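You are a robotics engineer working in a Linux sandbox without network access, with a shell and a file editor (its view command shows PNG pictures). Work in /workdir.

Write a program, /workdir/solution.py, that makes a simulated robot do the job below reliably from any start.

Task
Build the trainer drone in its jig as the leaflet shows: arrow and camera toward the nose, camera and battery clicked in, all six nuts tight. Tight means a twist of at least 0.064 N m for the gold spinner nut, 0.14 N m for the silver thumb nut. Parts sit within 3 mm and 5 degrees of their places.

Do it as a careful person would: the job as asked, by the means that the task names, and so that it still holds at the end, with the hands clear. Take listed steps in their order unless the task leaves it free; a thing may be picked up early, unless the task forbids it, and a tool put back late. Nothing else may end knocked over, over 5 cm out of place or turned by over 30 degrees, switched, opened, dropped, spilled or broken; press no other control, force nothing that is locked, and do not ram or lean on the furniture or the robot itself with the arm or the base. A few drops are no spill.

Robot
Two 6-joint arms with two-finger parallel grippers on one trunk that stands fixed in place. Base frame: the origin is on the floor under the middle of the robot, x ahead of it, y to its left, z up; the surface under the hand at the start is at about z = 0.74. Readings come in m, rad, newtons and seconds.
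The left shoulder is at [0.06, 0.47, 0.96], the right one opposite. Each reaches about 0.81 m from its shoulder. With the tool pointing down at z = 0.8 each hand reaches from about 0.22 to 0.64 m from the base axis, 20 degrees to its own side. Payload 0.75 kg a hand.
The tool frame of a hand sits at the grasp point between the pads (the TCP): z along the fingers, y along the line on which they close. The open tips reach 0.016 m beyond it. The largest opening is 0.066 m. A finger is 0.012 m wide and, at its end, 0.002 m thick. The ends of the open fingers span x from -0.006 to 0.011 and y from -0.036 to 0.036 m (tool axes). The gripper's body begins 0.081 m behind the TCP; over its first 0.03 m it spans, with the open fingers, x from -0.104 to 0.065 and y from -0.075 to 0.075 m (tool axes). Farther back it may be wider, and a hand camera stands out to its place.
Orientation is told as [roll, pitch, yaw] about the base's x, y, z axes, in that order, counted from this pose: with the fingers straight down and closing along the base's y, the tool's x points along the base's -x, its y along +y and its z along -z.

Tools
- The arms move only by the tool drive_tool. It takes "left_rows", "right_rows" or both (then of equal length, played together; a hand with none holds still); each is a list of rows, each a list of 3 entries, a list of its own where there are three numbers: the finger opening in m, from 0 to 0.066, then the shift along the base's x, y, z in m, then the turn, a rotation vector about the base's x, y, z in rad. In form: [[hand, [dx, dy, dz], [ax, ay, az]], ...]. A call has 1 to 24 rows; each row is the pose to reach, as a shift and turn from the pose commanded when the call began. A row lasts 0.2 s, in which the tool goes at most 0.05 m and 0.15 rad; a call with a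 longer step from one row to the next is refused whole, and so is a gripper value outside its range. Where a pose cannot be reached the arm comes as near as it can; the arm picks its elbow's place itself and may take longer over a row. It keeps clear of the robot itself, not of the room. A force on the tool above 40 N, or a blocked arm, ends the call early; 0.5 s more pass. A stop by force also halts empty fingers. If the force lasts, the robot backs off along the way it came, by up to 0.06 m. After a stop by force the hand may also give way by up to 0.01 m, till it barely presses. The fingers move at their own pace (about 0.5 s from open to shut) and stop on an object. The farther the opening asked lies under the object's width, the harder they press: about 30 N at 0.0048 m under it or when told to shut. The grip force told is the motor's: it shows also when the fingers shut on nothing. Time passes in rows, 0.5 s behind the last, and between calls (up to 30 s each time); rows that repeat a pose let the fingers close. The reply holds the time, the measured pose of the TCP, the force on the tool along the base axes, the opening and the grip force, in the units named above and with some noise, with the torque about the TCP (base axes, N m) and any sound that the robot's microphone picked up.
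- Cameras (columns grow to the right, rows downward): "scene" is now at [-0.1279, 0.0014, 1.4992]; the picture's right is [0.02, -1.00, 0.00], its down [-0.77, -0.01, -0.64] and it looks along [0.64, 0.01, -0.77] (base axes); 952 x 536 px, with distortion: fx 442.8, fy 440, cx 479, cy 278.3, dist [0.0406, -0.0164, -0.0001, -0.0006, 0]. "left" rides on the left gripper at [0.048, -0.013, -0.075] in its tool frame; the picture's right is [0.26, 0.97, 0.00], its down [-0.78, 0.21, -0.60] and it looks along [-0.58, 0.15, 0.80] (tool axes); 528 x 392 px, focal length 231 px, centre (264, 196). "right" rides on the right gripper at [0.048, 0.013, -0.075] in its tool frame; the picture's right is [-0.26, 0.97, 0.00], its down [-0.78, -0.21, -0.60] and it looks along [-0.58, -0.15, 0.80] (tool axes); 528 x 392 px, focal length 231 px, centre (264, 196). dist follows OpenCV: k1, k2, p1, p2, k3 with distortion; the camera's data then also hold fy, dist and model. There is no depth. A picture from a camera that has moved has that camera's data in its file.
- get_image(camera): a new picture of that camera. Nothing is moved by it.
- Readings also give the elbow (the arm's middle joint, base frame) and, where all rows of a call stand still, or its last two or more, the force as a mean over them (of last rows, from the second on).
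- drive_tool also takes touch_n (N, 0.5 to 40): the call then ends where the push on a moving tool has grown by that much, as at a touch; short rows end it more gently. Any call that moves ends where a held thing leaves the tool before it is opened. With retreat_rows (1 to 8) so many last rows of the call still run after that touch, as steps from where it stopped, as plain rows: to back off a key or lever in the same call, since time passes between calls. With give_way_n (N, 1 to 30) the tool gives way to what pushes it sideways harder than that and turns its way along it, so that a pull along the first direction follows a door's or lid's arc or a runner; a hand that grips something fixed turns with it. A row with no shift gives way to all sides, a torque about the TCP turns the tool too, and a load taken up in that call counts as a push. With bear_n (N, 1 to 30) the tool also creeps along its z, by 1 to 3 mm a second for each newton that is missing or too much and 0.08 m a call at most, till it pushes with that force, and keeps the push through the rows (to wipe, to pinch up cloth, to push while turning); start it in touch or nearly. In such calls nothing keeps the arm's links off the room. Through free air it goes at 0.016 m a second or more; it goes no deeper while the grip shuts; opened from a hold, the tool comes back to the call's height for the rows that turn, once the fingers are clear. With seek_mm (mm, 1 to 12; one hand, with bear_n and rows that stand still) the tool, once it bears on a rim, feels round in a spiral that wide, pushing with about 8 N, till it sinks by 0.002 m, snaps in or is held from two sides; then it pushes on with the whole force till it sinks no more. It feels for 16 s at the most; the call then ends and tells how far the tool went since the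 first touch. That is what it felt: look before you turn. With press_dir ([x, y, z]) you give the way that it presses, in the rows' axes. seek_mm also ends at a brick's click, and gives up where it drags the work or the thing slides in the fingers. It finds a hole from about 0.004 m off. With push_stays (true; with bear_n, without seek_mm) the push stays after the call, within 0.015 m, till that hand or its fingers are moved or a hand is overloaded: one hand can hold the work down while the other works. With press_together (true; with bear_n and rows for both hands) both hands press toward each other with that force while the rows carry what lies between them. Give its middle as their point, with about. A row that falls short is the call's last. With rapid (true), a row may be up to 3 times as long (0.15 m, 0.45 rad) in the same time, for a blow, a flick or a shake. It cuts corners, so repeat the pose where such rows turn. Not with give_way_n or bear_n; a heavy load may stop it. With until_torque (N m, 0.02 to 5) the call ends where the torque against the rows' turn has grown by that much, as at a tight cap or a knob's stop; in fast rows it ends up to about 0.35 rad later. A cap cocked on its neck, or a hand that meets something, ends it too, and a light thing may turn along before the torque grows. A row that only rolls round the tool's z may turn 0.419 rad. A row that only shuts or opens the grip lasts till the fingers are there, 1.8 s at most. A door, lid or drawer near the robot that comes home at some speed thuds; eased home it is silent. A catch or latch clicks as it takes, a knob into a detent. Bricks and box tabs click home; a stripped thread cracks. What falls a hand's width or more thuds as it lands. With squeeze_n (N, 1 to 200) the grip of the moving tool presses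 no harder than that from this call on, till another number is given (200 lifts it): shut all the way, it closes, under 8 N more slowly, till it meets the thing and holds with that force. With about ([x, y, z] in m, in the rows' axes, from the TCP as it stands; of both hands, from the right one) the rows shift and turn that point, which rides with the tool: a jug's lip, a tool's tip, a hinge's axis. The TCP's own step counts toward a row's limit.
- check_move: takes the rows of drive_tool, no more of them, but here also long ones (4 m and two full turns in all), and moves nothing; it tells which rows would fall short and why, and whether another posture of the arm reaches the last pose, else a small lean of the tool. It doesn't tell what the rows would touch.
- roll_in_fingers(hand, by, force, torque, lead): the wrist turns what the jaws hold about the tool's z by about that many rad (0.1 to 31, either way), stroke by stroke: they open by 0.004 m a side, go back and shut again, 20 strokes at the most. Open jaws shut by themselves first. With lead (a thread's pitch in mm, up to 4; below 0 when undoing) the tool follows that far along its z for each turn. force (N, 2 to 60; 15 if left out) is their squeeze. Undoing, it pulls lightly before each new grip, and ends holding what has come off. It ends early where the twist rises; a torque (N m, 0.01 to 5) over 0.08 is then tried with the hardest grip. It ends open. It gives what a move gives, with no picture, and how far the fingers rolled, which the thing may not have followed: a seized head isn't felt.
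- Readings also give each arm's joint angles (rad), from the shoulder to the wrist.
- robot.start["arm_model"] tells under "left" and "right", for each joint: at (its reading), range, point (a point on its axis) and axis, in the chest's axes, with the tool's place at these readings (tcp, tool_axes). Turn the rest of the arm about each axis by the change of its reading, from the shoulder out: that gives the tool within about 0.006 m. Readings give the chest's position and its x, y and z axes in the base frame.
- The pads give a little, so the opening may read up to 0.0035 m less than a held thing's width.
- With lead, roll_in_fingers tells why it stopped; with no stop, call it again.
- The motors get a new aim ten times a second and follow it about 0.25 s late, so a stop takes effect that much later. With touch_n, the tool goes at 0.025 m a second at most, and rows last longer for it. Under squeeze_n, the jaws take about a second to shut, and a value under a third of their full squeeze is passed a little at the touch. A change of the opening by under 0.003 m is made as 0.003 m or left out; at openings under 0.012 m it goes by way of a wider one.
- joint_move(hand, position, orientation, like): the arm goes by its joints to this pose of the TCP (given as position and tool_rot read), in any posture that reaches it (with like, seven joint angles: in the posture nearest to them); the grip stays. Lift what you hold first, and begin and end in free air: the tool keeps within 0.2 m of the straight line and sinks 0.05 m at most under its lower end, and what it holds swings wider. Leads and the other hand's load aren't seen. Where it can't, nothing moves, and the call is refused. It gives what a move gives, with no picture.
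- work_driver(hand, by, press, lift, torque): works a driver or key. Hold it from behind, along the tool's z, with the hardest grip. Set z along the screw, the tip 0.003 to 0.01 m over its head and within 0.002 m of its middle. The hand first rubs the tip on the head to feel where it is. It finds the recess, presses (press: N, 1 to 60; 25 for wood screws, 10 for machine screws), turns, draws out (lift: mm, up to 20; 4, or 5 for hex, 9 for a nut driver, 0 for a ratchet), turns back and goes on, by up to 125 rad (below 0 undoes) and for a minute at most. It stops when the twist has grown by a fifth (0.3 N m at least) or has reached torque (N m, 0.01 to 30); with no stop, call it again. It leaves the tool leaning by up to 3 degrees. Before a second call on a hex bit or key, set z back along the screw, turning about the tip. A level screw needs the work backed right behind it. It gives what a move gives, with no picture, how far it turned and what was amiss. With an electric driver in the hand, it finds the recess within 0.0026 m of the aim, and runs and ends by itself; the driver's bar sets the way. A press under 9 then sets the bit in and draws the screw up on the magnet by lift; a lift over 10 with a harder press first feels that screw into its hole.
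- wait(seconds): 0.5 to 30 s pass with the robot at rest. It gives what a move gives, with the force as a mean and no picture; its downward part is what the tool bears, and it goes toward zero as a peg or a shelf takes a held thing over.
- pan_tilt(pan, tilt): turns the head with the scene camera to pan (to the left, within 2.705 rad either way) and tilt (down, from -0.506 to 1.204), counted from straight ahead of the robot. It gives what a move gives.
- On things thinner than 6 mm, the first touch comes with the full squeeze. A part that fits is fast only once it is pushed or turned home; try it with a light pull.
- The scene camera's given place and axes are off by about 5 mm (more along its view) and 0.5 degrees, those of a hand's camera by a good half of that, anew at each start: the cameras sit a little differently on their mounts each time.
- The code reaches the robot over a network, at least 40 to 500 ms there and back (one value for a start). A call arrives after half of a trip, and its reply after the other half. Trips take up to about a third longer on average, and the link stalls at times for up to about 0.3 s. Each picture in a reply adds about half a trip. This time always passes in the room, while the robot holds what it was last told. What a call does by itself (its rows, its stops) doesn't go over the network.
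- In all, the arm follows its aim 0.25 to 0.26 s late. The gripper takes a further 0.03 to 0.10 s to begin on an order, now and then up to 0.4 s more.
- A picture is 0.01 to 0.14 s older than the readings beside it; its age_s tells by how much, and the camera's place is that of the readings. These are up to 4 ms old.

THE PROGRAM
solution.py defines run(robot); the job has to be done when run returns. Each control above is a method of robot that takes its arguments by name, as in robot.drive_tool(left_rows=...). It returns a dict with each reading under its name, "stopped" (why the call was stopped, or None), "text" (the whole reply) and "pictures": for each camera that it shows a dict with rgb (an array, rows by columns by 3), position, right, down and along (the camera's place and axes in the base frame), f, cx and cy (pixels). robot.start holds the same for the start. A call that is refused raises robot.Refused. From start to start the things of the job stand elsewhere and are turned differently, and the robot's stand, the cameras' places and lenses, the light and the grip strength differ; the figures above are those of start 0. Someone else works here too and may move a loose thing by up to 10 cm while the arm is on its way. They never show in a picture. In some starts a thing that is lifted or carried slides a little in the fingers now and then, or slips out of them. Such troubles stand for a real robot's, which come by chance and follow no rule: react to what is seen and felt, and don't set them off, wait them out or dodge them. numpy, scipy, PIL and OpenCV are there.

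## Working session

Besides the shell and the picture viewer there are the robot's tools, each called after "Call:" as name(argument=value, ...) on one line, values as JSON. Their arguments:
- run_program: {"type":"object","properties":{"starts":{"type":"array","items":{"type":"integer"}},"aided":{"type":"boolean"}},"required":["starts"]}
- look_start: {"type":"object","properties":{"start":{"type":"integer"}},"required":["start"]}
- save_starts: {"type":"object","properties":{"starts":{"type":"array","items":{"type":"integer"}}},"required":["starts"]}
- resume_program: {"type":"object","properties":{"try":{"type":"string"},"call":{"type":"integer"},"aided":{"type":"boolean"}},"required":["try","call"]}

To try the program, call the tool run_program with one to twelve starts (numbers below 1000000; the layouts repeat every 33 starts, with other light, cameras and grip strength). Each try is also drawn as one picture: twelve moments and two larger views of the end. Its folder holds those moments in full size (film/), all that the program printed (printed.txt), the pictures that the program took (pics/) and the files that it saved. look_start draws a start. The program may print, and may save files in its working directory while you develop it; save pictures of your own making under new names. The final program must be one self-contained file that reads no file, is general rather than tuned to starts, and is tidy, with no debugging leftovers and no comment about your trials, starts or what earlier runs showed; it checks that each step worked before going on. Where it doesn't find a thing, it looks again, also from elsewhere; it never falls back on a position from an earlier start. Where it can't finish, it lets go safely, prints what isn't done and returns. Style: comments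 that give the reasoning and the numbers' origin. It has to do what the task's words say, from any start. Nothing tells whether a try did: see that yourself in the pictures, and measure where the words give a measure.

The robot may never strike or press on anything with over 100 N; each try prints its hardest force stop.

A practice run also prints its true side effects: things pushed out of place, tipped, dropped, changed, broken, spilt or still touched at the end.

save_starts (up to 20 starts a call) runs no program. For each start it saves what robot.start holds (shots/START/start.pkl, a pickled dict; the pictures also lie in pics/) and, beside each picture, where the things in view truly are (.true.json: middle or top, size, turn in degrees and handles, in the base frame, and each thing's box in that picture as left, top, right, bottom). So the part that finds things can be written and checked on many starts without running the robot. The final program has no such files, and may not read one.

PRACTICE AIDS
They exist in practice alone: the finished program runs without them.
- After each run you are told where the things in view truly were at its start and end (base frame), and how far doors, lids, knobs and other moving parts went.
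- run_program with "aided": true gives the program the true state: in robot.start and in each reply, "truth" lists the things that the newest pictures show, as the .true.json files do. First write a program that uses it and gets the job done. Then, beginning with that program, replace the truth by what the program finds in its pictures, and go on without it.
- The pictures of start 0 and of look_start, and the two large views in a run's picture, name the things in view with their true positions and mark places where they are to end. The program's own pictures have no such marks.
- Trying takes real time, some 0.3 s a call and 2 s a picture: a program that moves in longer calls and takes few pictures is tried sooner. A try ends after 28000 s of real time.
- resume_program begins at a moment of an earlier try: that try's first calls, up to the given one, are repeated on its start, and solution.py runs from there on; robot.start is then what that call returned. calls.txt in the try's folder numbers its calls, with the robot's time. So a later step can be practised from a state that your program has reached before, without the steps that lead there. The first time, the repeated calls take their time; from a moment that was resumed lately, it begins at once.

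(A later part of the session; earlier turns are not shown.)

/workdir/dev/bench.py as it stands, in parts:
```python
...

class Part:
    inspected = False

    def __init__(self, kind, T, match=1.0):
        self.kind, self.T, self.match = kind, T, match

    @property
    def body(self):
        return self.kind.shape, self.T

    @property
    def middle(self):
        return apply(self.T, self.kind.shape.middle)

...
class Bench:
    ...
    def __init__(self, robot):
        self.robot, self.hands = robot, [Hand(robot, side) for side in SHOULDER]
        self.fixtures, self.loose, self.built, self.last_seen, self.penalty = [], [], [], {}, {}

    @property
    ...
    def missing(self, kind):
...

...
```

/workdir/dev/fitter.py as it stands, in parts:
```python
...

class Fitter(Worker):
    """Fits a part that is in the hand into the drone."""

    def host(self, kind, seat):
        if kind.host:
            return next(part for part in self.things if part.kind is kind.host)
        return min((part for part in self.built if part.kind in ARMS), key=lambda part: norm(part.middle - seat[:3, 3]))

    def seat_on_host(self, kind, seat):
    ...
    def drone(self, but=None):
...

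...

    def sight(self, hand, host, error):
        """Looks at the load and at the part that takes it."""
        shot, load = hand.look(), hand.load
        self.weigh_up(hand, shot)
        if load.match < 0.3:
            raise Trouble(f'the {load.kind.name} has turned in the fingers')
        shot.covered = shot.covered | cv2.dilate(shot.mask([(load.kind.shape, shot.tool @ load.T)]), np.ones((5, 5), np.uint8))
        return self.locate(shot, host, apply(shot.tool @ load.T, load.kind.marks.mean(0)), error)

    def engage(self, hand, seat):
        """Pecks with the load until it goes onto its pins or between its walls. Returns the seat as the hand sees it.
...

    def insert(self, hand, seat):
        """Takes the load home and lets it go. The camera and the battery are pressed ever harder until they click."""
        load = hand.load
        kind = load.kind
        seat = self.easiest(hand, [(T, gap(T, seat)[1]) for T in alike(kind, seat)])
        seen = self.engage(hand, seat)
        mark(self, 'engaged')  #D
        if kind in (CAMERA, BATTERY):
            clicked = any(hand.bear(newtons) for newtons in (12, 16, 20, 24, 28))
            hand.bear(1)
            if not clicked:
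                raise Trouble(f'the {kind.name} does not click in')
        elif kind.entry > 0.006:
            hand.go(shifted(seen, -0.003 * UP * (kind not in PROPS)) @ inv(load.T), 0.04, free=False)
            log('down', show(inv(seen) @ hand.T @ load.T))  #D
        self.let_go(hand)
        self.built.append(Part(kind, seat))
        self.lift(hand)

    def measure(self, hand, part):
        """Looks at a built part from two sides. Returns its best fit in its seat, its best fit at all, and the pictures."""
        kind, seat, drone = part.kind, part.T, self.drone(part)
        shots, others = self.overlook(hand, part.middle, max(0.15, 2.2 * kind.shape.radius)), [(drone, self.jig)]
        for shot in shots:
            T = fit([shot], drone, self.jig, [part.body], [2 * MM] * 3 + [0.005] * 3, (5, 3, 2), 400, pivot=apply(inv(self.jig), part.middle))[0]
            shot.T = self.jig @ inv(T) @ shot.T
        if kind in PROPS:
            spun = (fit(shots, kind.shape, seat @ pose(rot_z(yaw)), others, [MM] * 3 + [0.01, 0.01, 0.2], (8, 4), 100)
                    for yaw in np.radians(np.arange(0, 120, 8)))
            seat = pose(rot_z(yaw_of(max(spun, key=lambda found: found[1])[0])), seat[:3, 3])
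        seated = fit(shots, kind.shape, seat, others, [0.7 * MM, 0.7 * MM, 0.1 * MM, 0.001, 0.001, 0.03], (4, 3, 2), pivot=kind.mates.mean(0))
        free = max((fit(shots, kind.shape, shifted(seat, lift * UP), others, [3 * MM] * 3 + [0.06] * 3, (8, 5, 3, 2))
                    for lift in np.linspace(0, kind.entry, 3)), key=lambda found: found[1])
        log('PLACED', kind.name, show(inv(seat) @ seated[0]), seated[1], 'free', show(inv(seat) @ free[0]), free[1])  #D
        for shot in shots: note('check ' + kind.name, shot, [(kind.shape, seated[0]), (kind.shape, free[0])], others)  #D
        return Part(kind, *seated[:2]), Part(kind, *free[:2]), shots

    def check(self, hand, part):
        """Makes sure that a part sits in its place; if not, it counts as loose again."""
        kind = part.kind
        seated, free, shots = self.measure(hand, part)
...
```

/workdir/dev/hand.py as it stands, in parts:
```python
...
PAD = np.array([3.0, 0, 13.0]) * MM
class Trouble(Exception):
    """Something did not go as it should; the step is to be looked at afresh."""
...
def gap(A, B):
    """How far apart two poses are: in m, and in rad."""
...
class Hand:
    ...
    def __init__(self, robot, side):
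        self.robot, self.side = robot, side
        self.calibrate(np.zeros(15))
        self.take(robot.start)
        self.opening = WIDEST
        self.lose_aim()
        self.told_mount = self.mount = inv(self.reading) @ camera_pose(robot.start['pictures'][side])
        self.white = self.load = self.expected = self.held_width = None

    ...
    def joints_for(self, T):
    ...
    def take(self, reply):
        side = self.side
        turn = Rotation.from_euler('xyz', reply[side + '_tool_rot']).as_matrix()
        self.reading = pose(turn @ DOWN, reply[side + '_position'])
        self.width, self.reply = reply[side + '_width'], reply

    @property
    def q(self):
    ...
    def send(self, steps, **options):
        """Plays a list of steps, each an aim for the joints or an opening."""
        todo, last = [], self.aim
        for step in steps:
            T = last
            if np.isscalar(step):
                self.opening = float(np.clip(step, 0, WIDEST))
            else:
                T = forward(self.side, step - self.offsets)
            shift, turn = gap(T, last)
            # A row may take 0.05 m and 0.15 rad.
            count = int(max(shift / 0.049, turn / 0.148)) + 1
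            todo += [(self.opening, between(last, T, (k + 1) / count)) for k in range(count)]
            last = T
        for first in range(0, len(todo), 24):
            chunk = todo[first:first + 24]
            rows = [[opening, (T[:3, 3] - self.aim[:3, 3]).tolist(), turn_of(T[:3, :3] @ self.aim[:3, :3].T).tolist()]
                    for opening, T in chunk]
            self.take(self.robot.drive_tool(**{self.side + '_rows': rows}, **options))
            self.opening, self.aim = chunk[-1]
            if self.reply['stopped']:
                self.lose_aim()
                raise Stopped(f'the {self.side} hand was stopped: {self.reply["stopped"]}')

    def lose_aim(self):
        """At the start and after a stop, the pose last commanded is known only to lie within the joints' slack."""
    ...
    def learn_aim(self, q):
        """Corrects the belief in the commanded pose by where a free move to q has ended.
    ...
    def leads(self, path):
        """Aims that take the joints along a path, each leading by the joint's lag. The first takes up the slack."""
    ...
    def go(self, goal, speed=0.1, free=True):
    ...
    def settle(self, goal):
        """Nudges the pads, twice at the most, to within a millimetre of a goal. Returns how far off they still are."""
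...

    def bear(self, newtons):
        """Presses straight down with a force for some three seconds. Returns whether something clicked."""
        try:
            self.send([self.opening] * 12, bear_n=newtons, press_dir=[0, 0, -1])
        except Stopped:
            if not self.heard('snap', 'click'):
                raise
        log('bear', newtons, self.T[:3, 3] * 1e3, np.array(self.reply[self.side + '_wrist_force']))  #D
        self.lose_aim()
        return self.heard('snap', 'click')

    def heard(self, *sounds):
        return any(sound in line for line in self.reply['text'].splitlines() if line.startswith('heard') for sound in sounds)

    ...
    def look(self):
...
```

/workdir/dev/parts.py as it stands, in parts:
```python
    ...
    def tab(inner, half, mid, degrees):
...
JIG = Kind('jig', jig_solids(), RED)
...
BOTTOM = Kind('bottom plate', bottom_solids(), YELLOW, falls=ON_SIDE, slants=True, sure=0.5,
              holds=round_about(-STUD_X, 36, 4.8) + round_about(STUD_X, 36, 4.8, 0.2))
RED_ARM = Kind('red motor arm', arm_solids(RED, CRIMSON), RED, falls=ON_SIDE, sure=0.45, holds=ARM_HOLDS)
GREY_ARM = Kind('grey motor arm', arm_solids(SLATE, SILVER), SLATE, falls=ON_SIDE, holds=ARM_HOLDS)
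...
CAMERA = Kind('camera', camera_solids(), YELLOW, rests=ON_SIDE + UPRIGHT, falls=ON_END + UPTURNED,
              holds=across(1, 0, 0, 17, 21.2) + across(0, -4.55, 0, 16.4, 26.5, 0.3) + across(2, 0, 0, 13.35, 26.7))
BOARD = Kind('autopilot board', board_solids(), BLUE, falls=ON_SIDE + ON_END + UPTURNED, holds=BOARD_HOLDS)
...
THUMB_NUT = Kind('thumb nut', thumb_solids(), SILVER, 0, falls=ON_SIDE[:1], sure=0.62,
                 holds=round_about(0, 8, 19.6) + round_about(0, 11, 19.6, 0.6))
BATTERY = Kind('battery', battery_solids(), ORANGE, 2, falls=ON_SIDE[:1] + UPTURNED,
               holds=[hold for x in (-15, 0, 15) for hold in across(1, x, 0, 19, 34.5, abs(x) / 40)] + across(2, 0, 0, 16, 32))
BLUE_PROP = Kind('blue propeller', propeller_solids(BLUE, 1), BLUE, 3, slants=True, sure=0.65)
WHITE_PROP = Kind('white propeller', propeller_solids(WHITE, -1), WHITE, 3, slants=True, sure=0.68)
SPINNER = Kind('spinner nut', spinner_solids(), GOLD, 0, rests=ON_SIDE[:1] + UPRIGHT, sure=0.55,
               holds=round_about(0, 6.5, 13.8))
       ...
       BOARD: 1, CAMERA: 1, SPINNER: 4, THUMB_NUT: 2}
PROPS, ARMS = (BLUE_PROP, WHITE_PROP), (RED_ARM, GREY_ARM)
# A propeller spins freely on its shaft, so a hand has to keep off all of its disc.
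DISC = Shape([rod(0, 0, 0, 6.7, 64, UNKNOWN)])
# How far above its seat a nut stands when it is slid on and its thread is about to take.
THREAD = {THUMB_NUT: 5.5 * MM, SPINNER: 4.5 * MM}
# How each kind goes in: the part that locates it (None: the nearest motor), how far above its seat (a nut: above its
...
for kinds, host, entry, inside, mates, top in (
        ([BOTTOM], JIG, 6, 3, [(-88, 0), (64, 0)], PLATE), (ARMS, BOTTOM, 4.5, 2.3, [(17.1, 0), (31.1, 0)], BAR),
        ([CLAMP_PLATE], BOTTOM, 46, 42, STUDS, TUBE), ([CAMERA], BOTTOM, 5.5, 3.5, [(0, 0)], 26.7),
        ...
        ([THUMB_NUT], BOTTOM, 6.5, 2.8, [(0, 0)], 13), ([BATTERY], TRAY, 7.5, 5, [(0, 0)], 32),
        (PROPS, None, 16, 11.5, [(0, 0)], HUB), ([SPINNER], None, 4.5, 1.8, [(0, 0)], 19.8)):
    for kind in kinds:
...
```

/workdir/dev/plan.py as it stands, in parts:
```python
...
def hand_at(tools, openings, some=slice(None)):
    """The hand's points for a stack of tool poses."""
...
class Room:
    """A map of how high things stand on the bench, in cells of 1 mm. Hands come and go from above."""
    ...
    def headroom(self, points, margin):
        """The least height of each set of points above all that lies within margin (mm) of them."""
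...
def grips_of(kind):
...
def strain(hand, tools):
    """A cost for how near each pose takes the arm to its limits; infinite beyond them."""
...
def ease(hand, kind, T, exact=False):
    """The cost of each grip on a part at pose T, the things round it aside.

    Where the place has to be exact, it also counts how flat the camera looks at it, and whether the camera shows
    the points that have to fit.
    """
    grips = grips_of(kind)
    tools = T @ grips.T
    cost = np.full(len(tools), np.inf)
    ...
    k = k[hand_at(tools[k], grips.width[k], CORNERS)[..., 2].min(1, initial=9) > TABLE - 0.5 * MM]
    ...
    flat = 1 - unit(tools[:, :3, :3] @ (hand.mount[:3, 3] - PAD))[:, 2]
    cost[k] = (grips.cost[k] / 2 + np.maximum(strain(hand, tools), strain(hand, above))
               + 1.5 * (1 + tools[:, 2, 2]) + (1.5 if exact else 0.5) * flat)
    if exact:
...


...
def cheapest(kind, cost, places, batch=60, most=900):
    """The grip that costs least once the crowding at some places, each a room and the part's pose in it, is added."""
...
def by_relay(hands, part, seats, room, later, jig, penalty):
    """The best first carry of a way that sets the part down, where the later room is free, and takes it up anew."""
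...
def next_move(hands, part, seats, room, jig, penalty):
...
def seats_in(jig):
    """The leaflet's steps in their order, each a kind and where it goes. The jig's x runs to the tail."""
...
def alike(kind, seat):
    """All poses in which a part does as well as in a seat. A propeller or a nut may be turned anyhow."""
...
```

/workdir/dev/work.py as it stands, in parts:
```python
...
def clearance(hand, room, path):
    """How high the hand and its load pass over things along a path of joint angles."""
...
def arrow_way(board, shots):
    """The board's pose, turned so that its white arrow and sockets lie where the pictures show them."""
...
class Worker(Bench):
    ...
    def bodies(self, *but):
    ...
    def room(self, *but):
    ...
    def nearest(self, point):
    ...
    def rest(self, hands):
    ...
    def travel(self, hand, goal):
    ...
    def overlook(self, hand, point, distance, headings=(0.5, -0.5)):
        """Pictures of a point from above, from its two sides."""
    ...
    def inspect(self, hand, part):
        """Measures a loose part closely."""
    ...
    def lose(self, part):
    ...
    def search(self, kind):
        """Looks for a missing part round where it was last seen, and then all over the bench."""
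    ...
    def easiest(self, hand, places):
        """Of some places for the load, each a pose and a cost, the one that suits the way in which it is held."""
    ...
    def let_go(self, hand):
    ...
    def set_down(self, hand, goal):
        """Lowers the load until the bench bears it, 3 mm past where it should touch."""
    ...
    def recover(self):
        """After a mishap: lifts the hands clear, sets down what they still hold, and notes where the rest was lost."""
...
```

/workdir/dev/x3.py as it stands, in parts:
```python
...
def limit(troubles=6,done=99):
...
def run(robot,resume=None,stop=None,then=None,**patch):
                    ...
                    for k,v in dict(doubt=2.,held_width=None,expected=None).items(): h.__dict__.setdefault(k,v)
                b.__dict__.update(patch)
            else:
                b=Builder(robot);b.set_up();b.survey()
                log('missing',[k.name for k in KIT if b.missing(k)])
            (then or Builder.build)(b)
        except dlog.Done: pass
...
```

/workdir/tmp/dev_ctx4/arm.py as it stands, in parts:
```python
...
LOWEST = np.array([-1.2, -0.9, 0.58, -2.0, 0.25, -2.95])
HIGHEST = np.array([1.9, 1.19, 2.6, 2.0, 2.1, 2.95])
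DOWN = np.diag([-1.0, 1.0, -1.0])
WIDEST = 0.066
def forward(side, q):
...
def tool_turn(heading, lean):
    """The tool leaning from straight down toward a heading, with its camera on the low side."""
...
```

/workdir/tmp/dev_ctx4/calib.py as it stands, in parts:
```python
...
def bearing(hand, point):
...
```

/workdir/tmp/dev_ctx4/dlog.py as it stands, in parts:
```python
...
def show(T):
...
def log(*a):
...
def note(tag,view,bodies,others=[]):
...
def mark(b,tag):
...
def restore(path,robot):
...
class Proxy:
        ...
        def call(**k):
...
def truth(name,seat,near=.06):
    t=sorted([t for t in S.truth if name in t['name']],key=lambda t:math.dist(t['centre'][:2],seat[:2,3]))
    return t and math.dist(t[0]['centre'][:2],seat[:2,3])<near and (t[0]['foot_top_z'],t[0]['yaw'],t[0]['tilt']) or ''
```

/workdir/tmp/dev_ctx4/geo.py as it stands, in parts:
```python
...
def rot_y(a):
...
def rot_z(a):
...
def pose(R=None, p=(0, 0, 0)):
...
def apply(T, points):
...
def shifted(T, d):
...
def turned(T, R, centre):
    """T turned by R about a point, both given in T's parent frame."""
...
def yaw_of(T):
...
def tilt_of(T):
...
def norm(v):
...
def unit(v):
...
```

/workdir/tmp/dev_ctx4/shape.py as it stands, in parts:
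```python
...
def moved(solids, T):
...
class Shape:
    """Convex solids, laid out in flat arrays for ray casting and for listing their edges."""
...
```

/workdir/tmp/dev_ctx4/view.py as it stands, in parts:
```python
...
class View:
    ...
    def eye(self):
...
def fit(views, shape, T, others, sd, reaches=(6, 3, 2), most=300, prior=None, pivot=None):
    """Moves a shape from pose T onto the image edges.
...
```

View /workdir/tmp/m.png

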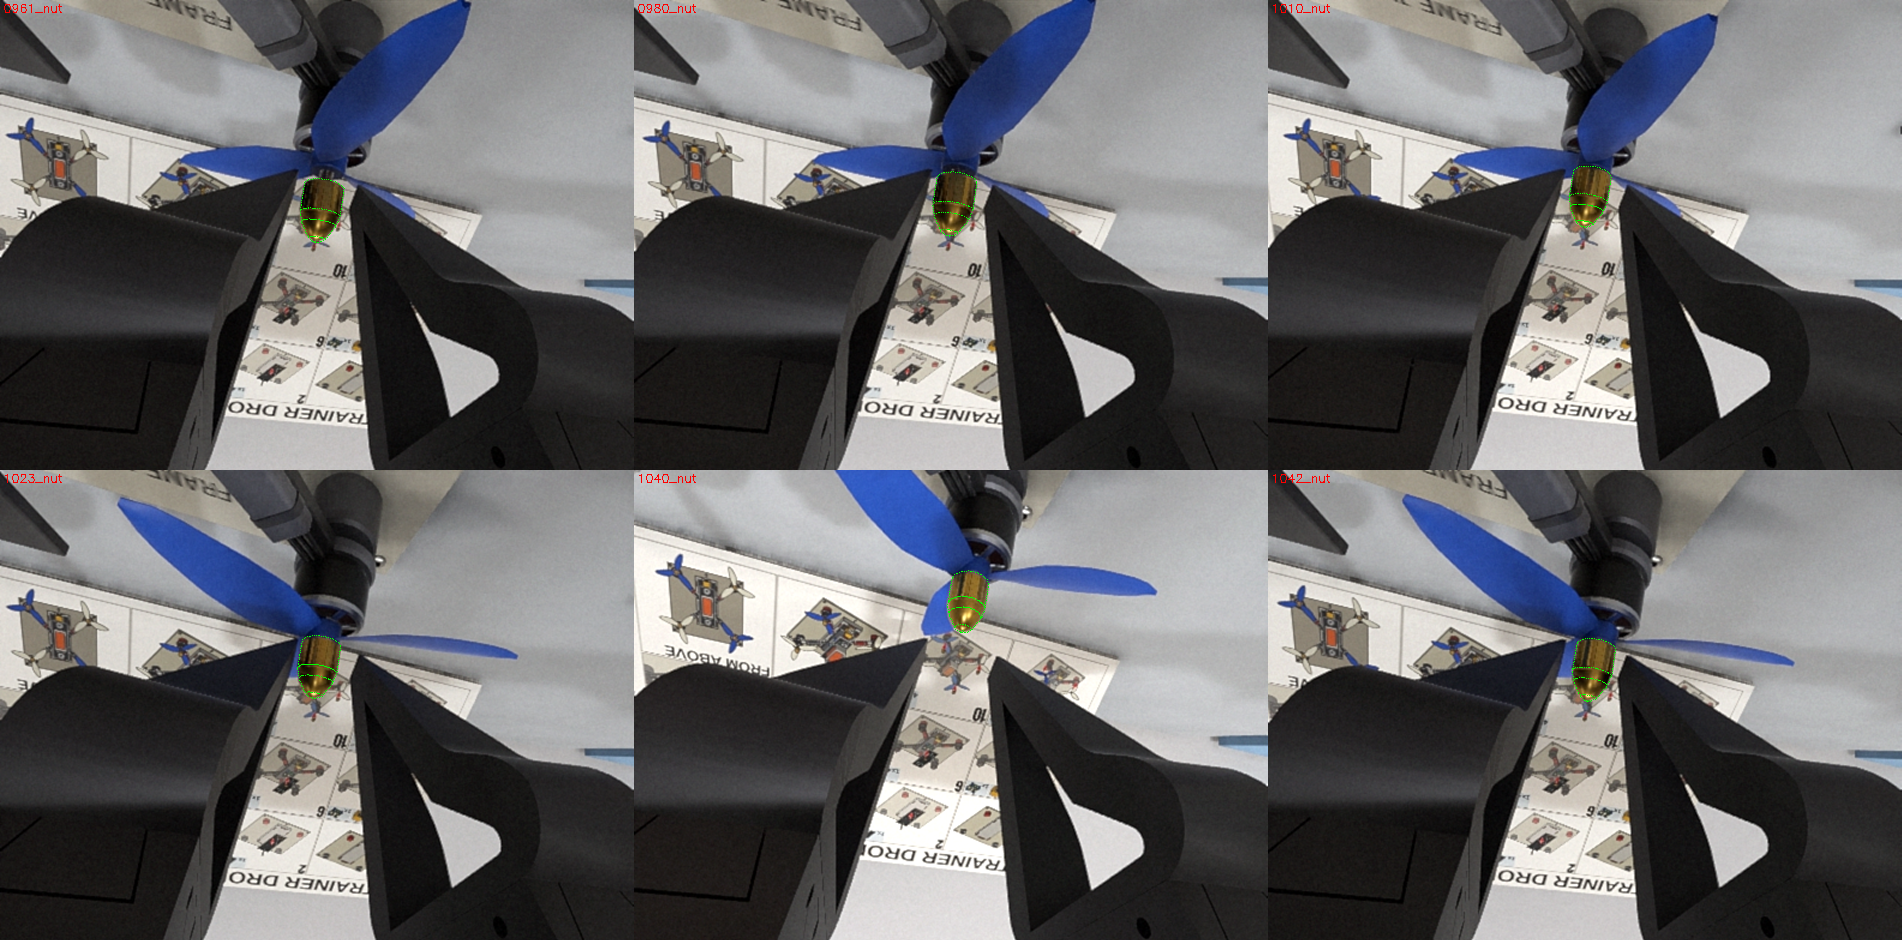

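```bash
cd /workdir; cp -r dev tmp/dev_ctx5a; python - <<'E'
import pickle
s=pickle.load(open('shots/0/start.pkl','rb'));m=s['arm_model']['left']
print([j['range'] for j in (m['joints'] if 'joints' in m else m.values()) if isinstance(j,dict)])
E
cat > dev/screw.py <<'E'
from fitter import *
#--
PITCH = 0.8 * MM
# For each kind of nut: how high above its seat the fingertips stay (mm), its width, the twist that counts as tight,
# and the squeeze for tightening. The pads slip at about half the squeeze times the width, which is then 1.6 times
# that twist or more, and still too little to strip the thread.
NUTS = {THUMB_NUT: (7.0, 19.6 * MM, 0.14, 24), SPINNER: (3.5, 13.8 * MM, 0.064, 17)}
# Headings are tried in steps of 4 degrees. A stroke of 32 such steps just fits in one call.
HEADING_STEP, LONGEST = math.radians(4), 32


def best_stroke(hands, room, kind, seat):
    """The hand, its first pose and the angle for a long clockwise sweep round a nut, at one lean and with ease."""
    low, width = NUTS[kind][:2]
    best = -np.inf, None, None, 0
    for hand in hands:
        headings = bearing(hand, seat[:3, 3]) - HEADING_STEP * np.arange(-67, 68)
        turns = np.array([pose(rot_z(heading), seat[:3, 3]) for heading in headings])
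        for lean in np.radians(np.arange(-44, 61, 4)):
            R, drop = tool_turn(0, lean), 3 * math.cos(lean) + 5 * abs(math.sin(lean))
            tools = turns @ pose(R, (low + drop) * MM * UP - R @ PAD)
            q, cost = hand.joints_for(tools), strain(hand, tools)
            ok = cost < 0.8
            for opening in (width, width + 7 * MM):
                ok[ok] = room.headroom(hand_at(tools[ok], opening), 1) > -MM
            steps, run = abs(np.diff(q, axis=0)), 0
            for i in range(1, len(tools)):
                run = min(run + 1, LONGEST) if ok[i] and ok[i - 1] and steps[i - 1].max() < 0.25 else 0
                # The less the shoulder has to move, the truer the stroke.
                worth = math.log(run) - 0.3 * cost[i - run:i + 1].max() - 15 * steps[i - run:i, 1].mean() if run else -np.inf
                if worth > best[0]:
                    best = worth, hand, tools[i - run], run * HEADING_STEP
    return best[1:]


class Runner:
    """Turns a nut clockwise, stroke by stroke. The tool cannot stand upright so far out, so it sweeps round a cone.

    Its poses are laid out round the nut's seat. error is how the jig appears shifted to the hand in this posture.
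    """

    def __init__(self, fitter, nut, seat):
        self.fitter, self.nut, self.seat, self.error, self.centre = fitter, nut, seat, np.eye(4), np.zeros(3)
        self.hand, first, self.sweep = best_stroke(fitter.hands, fitter.room(nut), nut.kind, seat)
        if self.hand is None:
            raise Trouble(f'no hand can turn the {nut.kind.name}')
        log('stroke', self.hand.side, math.degrees(self.sweep), 'lean', math.degrees(math.acos(-first[2, 2])) * np.sign(first[2, 0]))  #D
        _, self.width, self.tight, self.squeeze = NUTS[nut.kind]
        # Rows of 8 degrees, and three shorter ones at each end.
        count = np.arange(round(self.sweep / (2 * HEADING_STEP)) + 3)
        shares = np.cumsum(np.r_[0, np.minimum(4, 1 + np.minimum(count, count[::-1]))])
        self.shares = shares / shares[-1]
        self.laid_out = np.array([turned(first, rot_z(-self.sweep * share), seat[:3, 3]) for share in self.shares])
        self.sway = sideways(fitter.jig, seat) * (nut.kind is SPINNER)

    @property
    def tools(self):
        return pose(None, self.centre) @ self.laid_out

    @property
    def height(self):
        return self.nut.T[2, 3] - self.seat[2, 3]

    def miss(self, k):
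        return apply(self.hand.T, PAD) - apply(self.tools[k], PAD)

    def approach(self):
        """Comes down round the nut at the sweep's end, and looks at it from there and from the sweep's start."""
        hand, fitter = self.hand, self.fitter
        hand.opening = self.width + 0.013
        fitter.travel(hand, shifted(self.tools[-1], 0.025 * UP))
        shots = [hand.look()]
        self.error = fitter.locate_frame(shots, self.nut.middle, self.error)
        self.aim_at(shots, 0.3 * MM)
        hand.opening = self.width + 0.010
        hand.go(self.tools[-1], 0.04, free=False)
        shots = [hand.look(), self.swing_back() or hand.look()]
        self.error = fitter.locate_frame(shots, self.nut.middle, self.error)
        self.aim_at(shots)

    def aim_at(self, shots, rise=2 * MM):
        """Measures the nut, and centres the strokes on it. A motor arm that has swivelled is drawn back a little."""
        fitter, nut = self.fitter, self.nut
        others = [(part.kind.shape, self.error @ part.T) for part in fitter.fixtures[:1] + fitter.built if part.kind not in PROPS and part is not nut]
        sd = np.r_[0.8 * MM + 1.5 * MM * abs(self.sway[:2]), rise, 0.003, 0.003, 0.001]
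        starts = [0 * UP, rise * UP, -rise * UP] + [3 * MM * self.sway, -3 * MM * self.sway] * (nut.kind is SPINNER)
        T, match, _ = max((fit(shots, nut.kind.shape, shifted(self.error @ nut.T, start), others, sd, (5, 3, 2)) for start in starts),
                          key=lambda found: found[1])
        for shot in shots: note('nut', shot, [(nut.kind.shape, T)], others)  #D
        log('nut', self.height * 1e3, '->', show(inv(self.error @ self.seat) @ T), match, truth('nut', self.seat))  #D
        if match < 0.3:
            fitter.lose(nut)
        nut.T = pose(self.seat[:3, :3], (inv(self.error) @ T)[:3, 3])
        swivel = (nut.T - self.seat)[:3, 3] @ self.sway
        self.centre = T[:3, 3] - self.seat[:3, 3] - self.height * UP - np.clip(swivel, -MM, MM) * self.sway

    def swing_back(self):
        """Opens the fingers and goes back to the sweep's start in an arch, which keeps them off what lies below."""
        hand = self.hand
        arch = np.array([shifted(T, 4 * MM * UP * math.sin(math.pi * share) ** 0.5) for T, share in zip(self.tools, self.shares)])
        path = hand.joints_for(arch[::-1])
        back = hand.leads(path)
        hand.send([back[0], self.width + 0.009, *back[1:], back[-1], back[-1]])
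        hand.learn_aim(path[-1])

    def get_round(self):
        """Makes sure that the open fingers stand round the nut at the sweep's start."""
        if norm(self.miss(0)) > 2.5 * MM:
            log('  again', self.miss(0) * 1e3)  #D
            self.hand.go(shifted(self.tools[0], 0.008 * UP), 0.05)
            self.hand.go(self.tools[0], 0.04)
            if self.hand.settle(self.tools[0]) > 4 * MM:
                raise Trouble(f'the fingers do not get round the {self.nut.kind.name}')

    def stroke(self, squeeze):
        """Grips the nut and sweeps round. Returns the twist about the nut's axis that the wrist then feels."""
        hand = self.hand
        self.get_round()
        start = self.miss(0)  #D
        # The hand bears down a little while it grips, so as not to lift the drone.
        ahead = hand.leads(hand.joints_for(pose(None, -1.5 * MM * UP) @ self.tools))
        hand.send([0.0, ahead[0], *ahead, ahead[-1]], squeeze_n=squeeze)
        if abs(hand.width - self.width) > 3.5 * MM or hand.heard('crack'):
            raise Trouble(f'the {self.nut.kind.name} gives way')
        # Only the torque about the tool's own axis is nearly free of the large joints' friction.
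        axis = hand.T[:3, 2]
        twist = hand.reply[hand.side + '_ft_torque'] @ axis / axis[2]
        log('  stroke', squeeze, (start * 1e3).round(1), (self.miss(-1) * 1e3).round(1), hand.width * 1e3, hand.reply[hand.side + '_grip_force'], 'tz', twist)  #D
        return twist

    def turn(self, turns, squeeze):
        """Some strokes and a look. Returns by which share of the due drop the nut has sunk, and the twists felt."""
        strokes, before, twists = math.ceil(turns * 2 * math.pi / self.sweep), self.height, []
        for k in range(strokes):
            if k:
                self.swing_back()
            twists.append(self.stroke(squeeze))
        self.hand.send([self.width + 0.009] * 2)
        shots = [self.hand.look(), self.swing_back() or self.hand.look()]
        due = PITCH * strokes * self.sweep / (2 * math.pi)
        self.nut.T = shifted(self.nut.T, -min(due, max(before - 0.5 * MM, 0)) * UP)
        self.aim_at(shots)
        return (before - self.height) / due, twists

    def run_down(self, lowest):
        """Turns the nut down to a height with a light grip, looking after every two turns at the most."""
        stalls = 0
        while self.height > lowest + 0.3 * MM:
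            sunk, twists = self.turn(min(2, (self.height - lowest) / PITCH), 10 + 3 * stalls)
            self.nut.free_twists = self.nut.free_twists + twists * int(sunk > 0.6)
            stalls += sunk < 0.4
            if stalls and self.height < 2.2 * MM:
                return
            if stalls > 2:
                if self.height > THREAD[self.nut.kind] - MM:
                    self.fitter.unseat(self.nut)
                raise Trouble(f'the {self.nut.kind.name} does not run down')

    def tighten(self):
        """Turns on until the nut has stood still for a whole turn of the fingers, and the twist has grown enough.

        The wrist's torque is a rough gauge, so three such turns with a rising squeeze also do.
        """
        stalls = 0
        for _ in range(7):
            sunk, twists = self.turn(1.05, self.squeeze + 2 * stalls)
            twist = np.mean(twists) - np.mean(self.nut.free_twists or [0])
            log('  tighten', sunk, twist)  #D
            stalls = stalls + 1 if sunk < 0.4 else 0
            if stalls > 2 or stalls and twist > self.tight:
                return
        raise Trouble(f'the {self.nut.kind.name} does not get tight')

    def draw(self, shift):
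        """Grips the nut and draws it aside."""
        hand = self.hand
        self.centre = self.centre + np.clip((self.nut.T - self.seat)[:3, 3] @ self.sway, -MM, MM) * self.sway
        self.get_round()
        hand.send([0.0] * 3, squeeze_n=10)
        hand.go(shifted(self.tools[0], shift - MM * UP), 0.02, free=False)
        self.fitter.let_go(hand)
E
python - <<'E'
p='/workdir/dev/screw.py';s=open(p).read()
s=s.replace("        shots = [hand.look(), self.swing_back() or hand.look()]\n","        shots = self.look_both_ways()\n")
s=s.replace("        shots = [self.hand.look(), self.swing_back() or self.hand.look()]\n","        shots = self.look_both_ways()\n")
s=s.replace("    def get_round(self):","""    def look_both_ways(self):
        first = self.hand.look()
        self.swing_back()
        return [first, self.hand.look()]

    def get_round(self):""")
open(p,'w').write(s)

p='/workdir/dev/fitter.py';s=open(p).read()
a=s.index("class Fitter");b=s.index("    def sight(")
s=s[:a]+'''def sideways(jig, seat):
    """The way in which a motor moves when its arm swivels on its pins, which have a few degrees of play."""
    return unit(np.cross(UP, (seat - jig)[:3, 3]))


class Fitter(Worker):
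    """Fits a part that is in the hand into the drone."""

    def host(self, kind, seat):
        if kind.host:
            return next(part for part in self.things if part.kind is kind.host)
        return min((part for part in self.built if part.kind in ARMS), key=lambda part: norm(part.middle - seat[:3, 3]))

    def seat_on_host(self, kind, seat):
        """A seat of the leaflet, moved along with the part that locates it."""
        host = self.host(kind, seat)
        drawn = [T for other, place in seats_in(self.jig) if other is host.kind for T in alike(other, place)] or [self.jig]
        return host.T @ inv(min(drawn, key=lambda T: abs(T - host.T).sum())) @ seat

    def unseat(self, part):
        self.built.remove(part)
        self.loose.append(part)
        self.last_carried = part

    def joined(self, parts):
        """Several parts as one shape in the jig's frame."""
        return Shape([solid for part in parts for solid in moved(part.kind.shape.solids, inv(self.jig) @ part.T)])

    def frame(self, but=None):
        """The jig and what is built in it, without the propellers, which spin, and their nuts."""
        return self.joined(part for part in self.fixtures[:1] + self.built if part is not but and part.kind.host or part.kind is JIG)

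    def locate_frame(self, shots, site, error):
        """How the frame appears shifted round a site from the hand's present posture."""
        T, match, length = fit(shots, self.frame(), error @ self.jig, [], [1.5 * MM, 1.5 * MM, MM] + [0.003] * 3, (5, 3, 2), 400,
                               prior=self.jig, pivot=apply(inv(self.jig), site))
        log('frame', show(pose((T @ inv(self.jig))[:3, :3], apply(T @ inv(self.jig), site) - site)), match, length)  #D
        return T @ inv(self.jig)

    def locate(self, shot, host, site, error):
        """The same for one part of the frame, which has some play in it."""
        error = self.locate_frame([shot], site, error)
        others = [(part.kind.shape, error @ part.T) for part in self.fixtures[:1] + self.built if part is not host]
        sd = [0.4 * MM, 0.4 * MM, 0.1 * MM, 0.001, 0.001, 0.008 if host.kind in ARMS else 0.004]
        H, match, length = fit([shot], host.kind.shape, error @ host.T, others, sd, (3, 2), pivot=host.kind.mates.mean(0))
        log('host', show(inv(error @ host.T) @ H), match, length)  #D
        load = shot.hand.load  #D
        note('sight', shot, ([(load.kind.shape, shot.tool @ load.T)] if load else []) + [(host.kind.shape, H)], others + [(shot.fingers, shot.tool)])  #D
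        return H @ inv(host.T)

'''+s[b:]
a=s.index("    def insert(")
s=s[:a]+'''    def insert(self, hand, seat):
        """Takes the load home and lets it go. The camera and the battery are pressed ever harder until they click."""
        load, hand.clicked = hand.load, False
        kind = load.kind
        seat = self.easiest(hand, [(T, gap(T, seat)[1]) for T in alike(kind, seat)])
        seen = self.engage(hand, seat)
        mark(self, 'engaged')  #D
        if kind in CLICKING:
            for newtons in (12, 16, 20, 24, 28):
                if not hand.clicked:
                    hand.bear(newtons)
            hand.bear(1)
            if not hand.clicked:
                raise Trouble(f'the {kind.name} does not click in')
        elif kind in PROPS:
            hand.go(shifted(hand.T, (seen - hand.T @ load.T)[2, 3] * UP), 0.04, free=False)
        elif kind.entry > 0.006:
            hand.go(shifted(seen, -0.003 * UP) @ inv(load.T), 0.04, free=False)
        log('down', show(inv(seen) @ hand.T @ load.T))  #D
        self.let_go(hand)
        return Part(kind, seat)

    def pictures_of(self, hand, point, distance, shape):
        """Two pictures of a point of the drone, their cameras placed so that they agree on a shape in the jig's frame."""
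        shots = self.overlook(hand, point, distance)
        for shot in shots:
            T = fit([shot], shape, self.jig, [], [2 * MM] * 3 + [0.005] * 3, (5, 3, 2), 400, pivot=apply(inv(self.jig), point))[0]
            shot.T = self.jig @ inv(T) @ shot.T
        return shots

    def measure(self, hand, part):
        """Looks at a built part from two sides. Returns its best fit in its seat, its best fit at all, and the pictures."""
        kind, seat, frame = part.kind, part.T, self.frame(part)
        shots, others = self.pictures_of(hand, part.middle, max(0.15, 2.2 * kind.shape.radius), frame), [(frame, self.jig)]
        starts, play = [seat], 0.7 * MM
        if kind in PROPS:
            spun = (fit(shots, kind.shape, seat @ pose(rot_z(yaw)), others, [2 * MM, 2 * MM, MM, 0.01, 0.01, 0.2], (8, 4), 100)
                    for yaw in np.radians(np.arange(0, 120, 8)))
            seat = pose(rot_z(yaw_of(max(spun, key=lambda found: found[1])[0])), seat[:3, 3])
        if kind in ARMS:
            starts = [turned(seat, rot_z(yaw), apply(seat, kind.mates.mean(0))) for yaw in (0, 0.03, -0.03)]
        elif not kind.host:
            starts, play = [shifted(seat, aside * MM * sideways(self.jig, seat)) for aside in (0, 3.5, -3.5)], 1.5 * MM
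        seated = max((fit(shots, kind.shape, T, others, [play, play, 0.1 * MM, 0.001, 0.001, 0.03], (4, 3, 2), pivot=kind.mates.mean(0))
                      for T in starts), key=lambda found: found[1])
        free = max((fit(shots, kind.shape, shifted(seated[0], lift * UP), others, [3 * MM] * 3 + [0.06] * 3, (8, 5, 3, 2))
                    for lift in np.linspace(0, kind.entry, 3)), key=lambda found: found[1])
        log('PLACED', kind.name, show(inv(seat) @ seated[0]), seated[1], 'free', show(inv(seat) @ free[0]), free[1])  #D
        for shot in shots: note('check ' + kind.name, shot, [(kind.shape, seated[0]), (kind.shape, free[0])], others)  #D
        return Part(kind, *seated[:2]), Part(kind, *free[:2]), shots

    def check(self, hand, part):
        """Makes sure that a part sits in its place; if not, it counts as loose again."""
        kind = part.kind
        seated, free, shots = self.measure(hand, part)
        if max(seated.match, free.match) < 0.3:
            self.lose(part)
        off = norm(apply(free.T, kind.mates) - apply(seated.T, kind.mates)).max()
        askew = free.match > seated.match + 0.03 and off > 2.5 * MM
        if askew or kind is BOARD and gap(arrow_way(seated, shots), seated.T)[1] > 1:
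            part.T = free.T
            self.unseat(part)
            raise Trouble(f'the {kind.name} does not sit right')
        part.T = seated.T
        if not kind.host:
            self.swivel(self.host(kind, part.T), part.T[:3, 3])

    def swivel(self, arm, point):
        """Notes that a motor arm has turned on its pins so that its shaft stands under a point."""
        pins = apply(arm.T, arm.kind.mates.mean(0))
        arm.T = turned(arm.T, rot_z(math.atan2(*(point - pins)[1::-1]) - yaw_of(arm.T)), pins)
'''
open(p,'w').write(s)

p='/workdir/dev/hand.py';s=open(p).read()
a=s.index("    def bear(");b=s.index("    def heard(")
s=s[:a]+'''    def bear(self, newtons):
        """Presses straight down with a force for some three seconds."""
        try:
            self.send([self.opening] * 12, bear_n=newtons, press_dir=[0, 0, -1])
        except Stopped:
            if not self.clicked:
                raise
        log('bear', newtons, self.T[:3, 3] * 1e3, np.array(self.reply[self.side + '_wrist_force']))  #D
        self.lose_aim()

'''+s[b:]
s=s.replace("""        self.width, self.reply = reply[side + '_width'], reply
""","""        self.width, self.reply = reply[side + '_width'], reply
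        self.clicked = self.clicked or self.heard('snap', 'click')
""")
s=s.replace("""        self.robot, self.side = robot, side
""","""        self.robot, self.side, self.clicked = robot, side, False
""")
s=s.replace("T = forward(self.side, step - self.offsets)\n","T = forward(self.side, np.clip(step - self.offsets, *STOPS))\n")
s=s.replace("self.reply['text'].splitlines()","self.reply.get('text', '').splitlines()")
open(p,'w').write(s)

p='/workdir/dev/arm.py';s=open(p).read()
s=s.replace("DOWN = np.diag","""# No aim goes beyond these: the robot would give up on it, and the commanded pose would be lost.
STOPS = LOWEST - (0.02, 0.1, 0.16, 0.1, 0.1, 0.1), HIGHEST + (0.1, 0.026, 0.1, 0.1, 0.1, 0.1)
DOWN = np.diag""")
open(p,'w').write(s)

p='/workdir/dev/parts.py';s=open(p).read()
s=s.replace("PROPS, ARMS = (BLUE_PROP, WHITE_PROP), (RED_ARM, GREY_ARM)","PROPS, ARMS, CLICKING = (BLUE_PROP, WHITE_PROP), (RED_ARM, GREY_ARM), (CAMERA, BATTERY)")
s=s.replace("SPINNER: 4.5 * MM}","SPINNER: 5.0 * MM}")
s=s.replace("([SPINNER], None, 4.5, 1.8,","([SPINNER], None, 4.0, 1.3,")
s=s.replace("        ([BOTTOM], JIG, 6, 3,","        ([JIG], None, 0, 0, [(0, 0)], 0), ([BOTTOM], JIG, 6, 3,")
open(p,'w').write(s)

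p='/workdir/dev/plan.py';s=open(p).read()
s=s.replace("+ np.maximum(strain(hand, tools), strain(hand, above))\n","+ (2.0 if exact else 1.3) * np.maximum(strain(hand, tools), strain(hand, above))\n")
open(p,'w').write(s)

p='/workdir/dev/bench.py';s=open(p).read()
s=s.replace("""class Part:
    inspected = False
""",'''class Part:
    """A thing at pose T. Once built in, it has the number of its step."""

    inspected, step, tight, free_twists = False, None, False, []
''')
s=s.replace("""        self.fixtures, self.loose, self.built, self.last_seen, self.penalty = [], [], [], {}, {}
""","""        self.fixtures, self.loose, self.built = [], [], []
        self.last_seen, self.penalty, self.last_carried = {}, {}, None
""")
open(p,'w').write(s)

p='/workdir/dev/dlog.py';s=open(p).read()
s=s.replace("(t[0]['foot_top_z'],t[0]['yaw'],t[0]['tilt'])","(t[0]['centre'][:2],t[0]['foot_top_z'][0],t[0]['yaw'],t[0]['tilt'])")
open(p,'w').write(s)
E
cat > dev/build.py <<'E'
from screw import *
#--


class Builder(Fitter):
    """Goes through the leaflet's steps."""

    def part_of(self, step):
        return next((part for part in self.built if part.step == step), None)

    def open_seats(self):
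        return [seat for step, seat in enumerate(seats_in(self.jig)) if not self.part_of(step)]

    def plan(self, part, seat):
        return next_move(self.hands, part, alike(part.kind, seat), self.room(part), self.jig, self.penalty.get(part.kind, 0.0))

    def plan_aside(self, part, keep_off=()):
        """The best carry of a part to a spot that stays free, and from where it can go on to its seat."""
        seat = next(seat for kind, seat in self.open_seats() if kind is part.kind)
        to_come = [(DISC if kind in PROPS else kind.shape, T) for kind, T in self.open_seats()]
        return by_relay(self.hands, part, alike(part.kind, shifted(seat, THREAD.get(part.kind, 0) * UP)), self.room(part),
                        Room(self.bodies(part) + to_come + list(keep_off)), self.jig, self.penalty.get(part.kind, 0.0))

    def effort(self, part, room):
        """The cost of the best grip by which a part can be picked up at all."""
        return min(cheapest(part.kind, ease(hand, part.kind, part.T), [(room, part.T)])[0] for hand in self.hands)

    def shut_in_by(self, kind, seat):
        """A loose part that would be hard to pick up once a seat is filled, or that lies in the way of filling it."""
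        body = (DISC if kind in PROPS else kind.shape), seat
        spare = [part for part in self.loose if part.kind is not kind and norm(part.middle - apply(seat, kind.shape.middle)) < 0.2]
        for part in spare:
            now, then = (self.effort(part, Room(self.bodies(part) + more)) for more in ([], [body]))
            if np.isfinite(now) and then > max(now + 0.8, 3.0):
                return part
        return None

    def in_way_of(self, part):
        """The loose part without which another could be picked up most easily."""
        near = [other for other in self.loose if other is not part and norm(other.middle - part.middle) < 0.1 + other.kind.shape.radius]
        return min(near, key=lambda other: min(self.effort(part, self.room(part, other)), 50) + norm(other.middle - part.middle), default=None)

    def next_carry(self, kind, seat):
        """The part to be carried next for a step, and a function that plans that carry."""
        part = self.shut_in_by(kind, seat)
        if part:
            return part, lambda: self.plan_aside(part)
        parts = sorted((part for part in self.loose if part.kind is kind), key=lambda part: norm(part.middle - seat[:3, 3]))
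        # A part that is on its way already, or that was put wrongly, is taken first.
        wanted = self.last_carried if self.last_carried in parts else parts[0]
        if not wanted.inspected or np.isfinite(self.effort(wanted, self.room(wanted))) or not self.in_way_of(wanted):
            return wanted, lambda: self.plan(wanted, seat)
        part = self.in_way_of(wanted)
        return part, lambda: self.plan_aside(part, [(DISC, pose(None, wanted.middle + 0.04 * UP))])

    def build_in(self, hand, part, step):
        part.step = step
        self.built.append(part)
        if hand.doubt > 3 or clearance(hand, self.room(), [hand.q]) < 0.02:
            self.lift(hand)
        if part.kind not in NUTS:
            self.check(hand, part)

    def carry(self, step):
        """Makes one carry toward filling a step's seat."""
        kind, seat = seats_in(self.jig)[step]
        seat = shifted(self.seat_on_host(kind, seat), THREAD.get(kind, 0) * UP)
        if self.missing(kind) and (kind in self.last_seen or not any(part.kind is kind for part in self.loose)):
            self.search(kind)
        part, plan = self.next_carry(kind, seat)
        hand = plan().hand or self.nearest(part.middle)
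        self.inspect(hand, part)
        home = min(alike(kind, seat), key=lambda T: gap(T, part.T)[1])
        if part.kind is kind and kind not in CLICKING and tilt_of(part.T) < 0.1 and norm(
                apply(part.T, kind.mates) - apply(home, kind.mates)).max() < (3 if kind.host else 6) * MM:
            # It slipped out of the fingers right over its seat.
            self.loose.remove(part)
            return self.build_in(hand, Part(kind, home), step)
        move = plan()
        if not np.isfinite(move.cost):
            raise Trouble(f'no hand gets at the {part.kind.name}')
        log('move', part.kind.name, move.hand.side, move.cost, move.final, show(move.goal), 'hold', grips_of(part.kind).centre[move.grip] * 1e3, 'lean', math.degrees(math.acos(-(part.T @ grips_of(part.kind).T[move.grip])[2, 2])))  #D
        if move.hand is not hand:
            self.inspect(move.hand, part)
        before = self.penalty.get(part.kind, 0.0)
        self.take(move.hand, part, move.grip)
        mark(self, 'held')  #D
        if move.final:
            self.build_in(move.hand, self.insert(move.hand, move.goal), step)
        else:
            self.set_down(move.hand, move.goal)
            self.last_carried = self.loose[-1]
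        self.penalty[part.kind] = 0.0 if move.final else before

    def fill(self, step):
        """Carries until a step's seat is filled, and returns the part in it."""
        for _ in range(8):
            if self.part_of(step):
                return self.part_of(step)
            self.carry(step)
        raise Trouble(f'the {seats_in(self.jig)[step][0].name} does not get to its place')

    def screw(self, step, tighten=True):
        """Runs a nut down, either to just short of its seat or until it is tight."""
        nut = self.fill(step)
        runner = Runner(self, nut, seats_in(self.jig)[step][1])
        runner.approach()
        runner.run_down(1.3 * MM)
        if tighten:
            runner.tighten()
            nut.tight = True
        self.lift(runner.hand)

    def true_up(self, step):
        """Tightening swivels a motor's arm on its pins. This draws it back by its nut to within 1.5 mm."""
        nut, seat = self.part_of(step), seats_in(self.jig)[step][1]
        nut.T, way = shifted(nut.T, (seat - nut.T)[2, 3] * UP), sideways(self.jig, seat)
        for attempt in range(4):
            nut.T = self.measure(self.nearest(nut.middle), nut)[0].T
            self.swivel(self.host(SPINNER, seat), nut.T[:3, 3])
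            off = (nut.T - seat)[:3, 3] @ way
            log('true up', off * 1e3, truth('nut', seat))  #D
            if abs(off) < (1.5 + 0.3 * attempt) * MM:
                return
            runner = Runner(self, nut, seat)
            runner.approach()
            runner.draw(-off * way)
            self.lift(runner.hand)
            nut.T = seat

    def seat_frame(self):
        """The frame lies loose in the jig and may have ridden up on a tab. If so, presses it down at its middle."""
        frame = self.joined(part for part in self.built if part.kind.host and part.kind not in ARMS)
        top = max(self.built, key=lambda part: part.middle[2] - norm((part.middle - self.jig[:3, 3])[:2]))
        point, corners = apply(top.T, (0, 0, top.kind.shape.high[2])), np.array([(x, y, 0.024) for x in (-0.088, 0.064) for y in (-0.028, 0.028)])
        hand = self.nearest(point)
        for attempt in range(3):
            shots = self.pictures_of(hand, point - 0.04 * UP, 0.21, JIG.shape)
            T, match, _ = max((fit(shots, frame, self.jig @ pose(rot_y(tilt), abs(tilt) * 0.076 * UP), [], [MM, MM, 2 * MM, 0.03, 0.03, 0.02], (5, 3, 2), 400)
                               for tilt in (0, 0.03, -0.03)), key=lambda found: found[1])
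            raised_by = (apply(T, corners) - apply(self.jig, corners))[:, 2].max()
            log('frame raised', raised_by * 1e3, show(inv(self.jig) @ T), match)  #D
            for shot in shots: note('frame', shot, [(frame, T)], [(JIG.shape, self.jig)])  #D
            if raised_by < (1.8 + 0.6 * attempt) * MM:
                return
            hand.opening = 0.0
            tools = np.array([pose(R, point + 6 * MM * UP - R @ PAD) for lean in np.arange(0, 1, 0.1) for R in [tool_turn(bearing(hand, point), lean)]])
            tool = tools[np.argmin(strain(hand, tools) + tools[:, 2, 2])]
            self.travel(hand, shifted(tool, 0.02 * UP))
            hand.go(tool, 0.04)
            for newtons in (12, 1):
                hand.bear(newtons)
            self.lift(hand)
        raise Trouble('the frame does not lie flat in the jig')

    def do(self, step):
        kind, seat = seats_in(self.jig)[step]
        if kind in PROPS and not self.part_of(step):
            arm = self.host(kind, seat)
            arm.T = self.measure(self.nearest(seat[:3, 3]), arm)[0].T
        part = self.fill(step)
        if kind is SPINNER:
            if not part.tight:
                self.screw(step)
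            self.true_up(step)
        elif kind is THUMB_NUT and seats_in(self.jig)[step + 1][0] is THUMB_NUT:
            # One thumb nut alone would tip the plates like a see-saw, so the first waits just short of its seat.
            self.screw(step, False)
        elif kind is THUMB_NUT:
            for k in (step, step - 1):
                if not self.fill(k).tight:
                    self.screw(k)
            self.screw(step)

    def persist(self, action, *arguments):
        """Tries something until it works, clearing up after each mishap."""
        for attempt in range(10):
            try:
                self.recover()
                if attempt and any(part.kind is BATTERY for part in self.built) and action != self.seat_frame:
                    self.seat_frame()
                return action(*arguments)
            except (Trouble, self.robot.Refused) as trouble:
                log('TROUBLE', trouble)  #D
                mark(self, 'trouble')  #D
                why = trouble
        raise Trouble(why)

    def build(self, first=0):
        for step in range(first, len(seats_in(self.jig))):
            self.done = step  #D
            mark(self, 'step')  #D
            self.persist(self.do, step)
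        self.persist(self.seat_frame)
        self.rest(self.hands)
E
python - <<'E'
p='/workdir/dev/x3.py';s=open(p).read()
s=s.replace("                b.__dict__.update(patch)\n","""                b.__dict__.update(patch);b.__dict__.setdefault('last_carried',None)
                for h in b.hands: h.__dict__.setdefault('clicked',False)
                for i,p in enumerate(b.built):
                    if p.step is None: p.step=i
""")
s=s.replace("(then or Builder.build)(b)","then(b) if then else b.build(getattr(b,'done',0))")
open(p,'w').write(s)
E
cat > solution.py <<'E'
import sys;sys.path.insert(0,'/workdir/dev')
import x3
def run(robot): x3.run(robot,'037_start0/marks/908.pkl',stop=x3.limit(4,18))
E
cd dev; python -c "import x3"; cd ..; python - <<'E'
import sys;sys.path.insert(0,'dev')
from build import *
import dlog
b=dlog.restore('runs/037_start0/marks/908.pkl',None)
for i,p in enumerate(b.built): p.step=i
print(b.done,len(b.frame().solids),[p.kind.name for p in b.loose])
for k in range(16,20):
    r=Runner(b,Part(SPINNER,seats_in(b.jig)[k][1]),seats_in(b.jig)[k][1]);print(r.hand.side,np.degrees(r.sweep),np.degrees(np.arccos(-r.tools[0][2,2])),r.tools[0][2,0],r.sway)
E
```

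```text
[]
16 139 ['spinner nut', 'spinner nut', 'spinner nut', 'spinner nut']
left 88.0 44.0 -0.6946583704589973 [-0.7013976   0.71277023  0.        ]
right 128.0 32.0 -0.5299192642332049 [ 0.71277023  0.7013976  -0.        ]
left 124.0 4.000000000000042 -0.0697564737441253 [-0.71277023 -0.7013976   0.        ]
right 128.0 0.0 0.0 [ 0.7013976  -0.71277023  0.        ]
```

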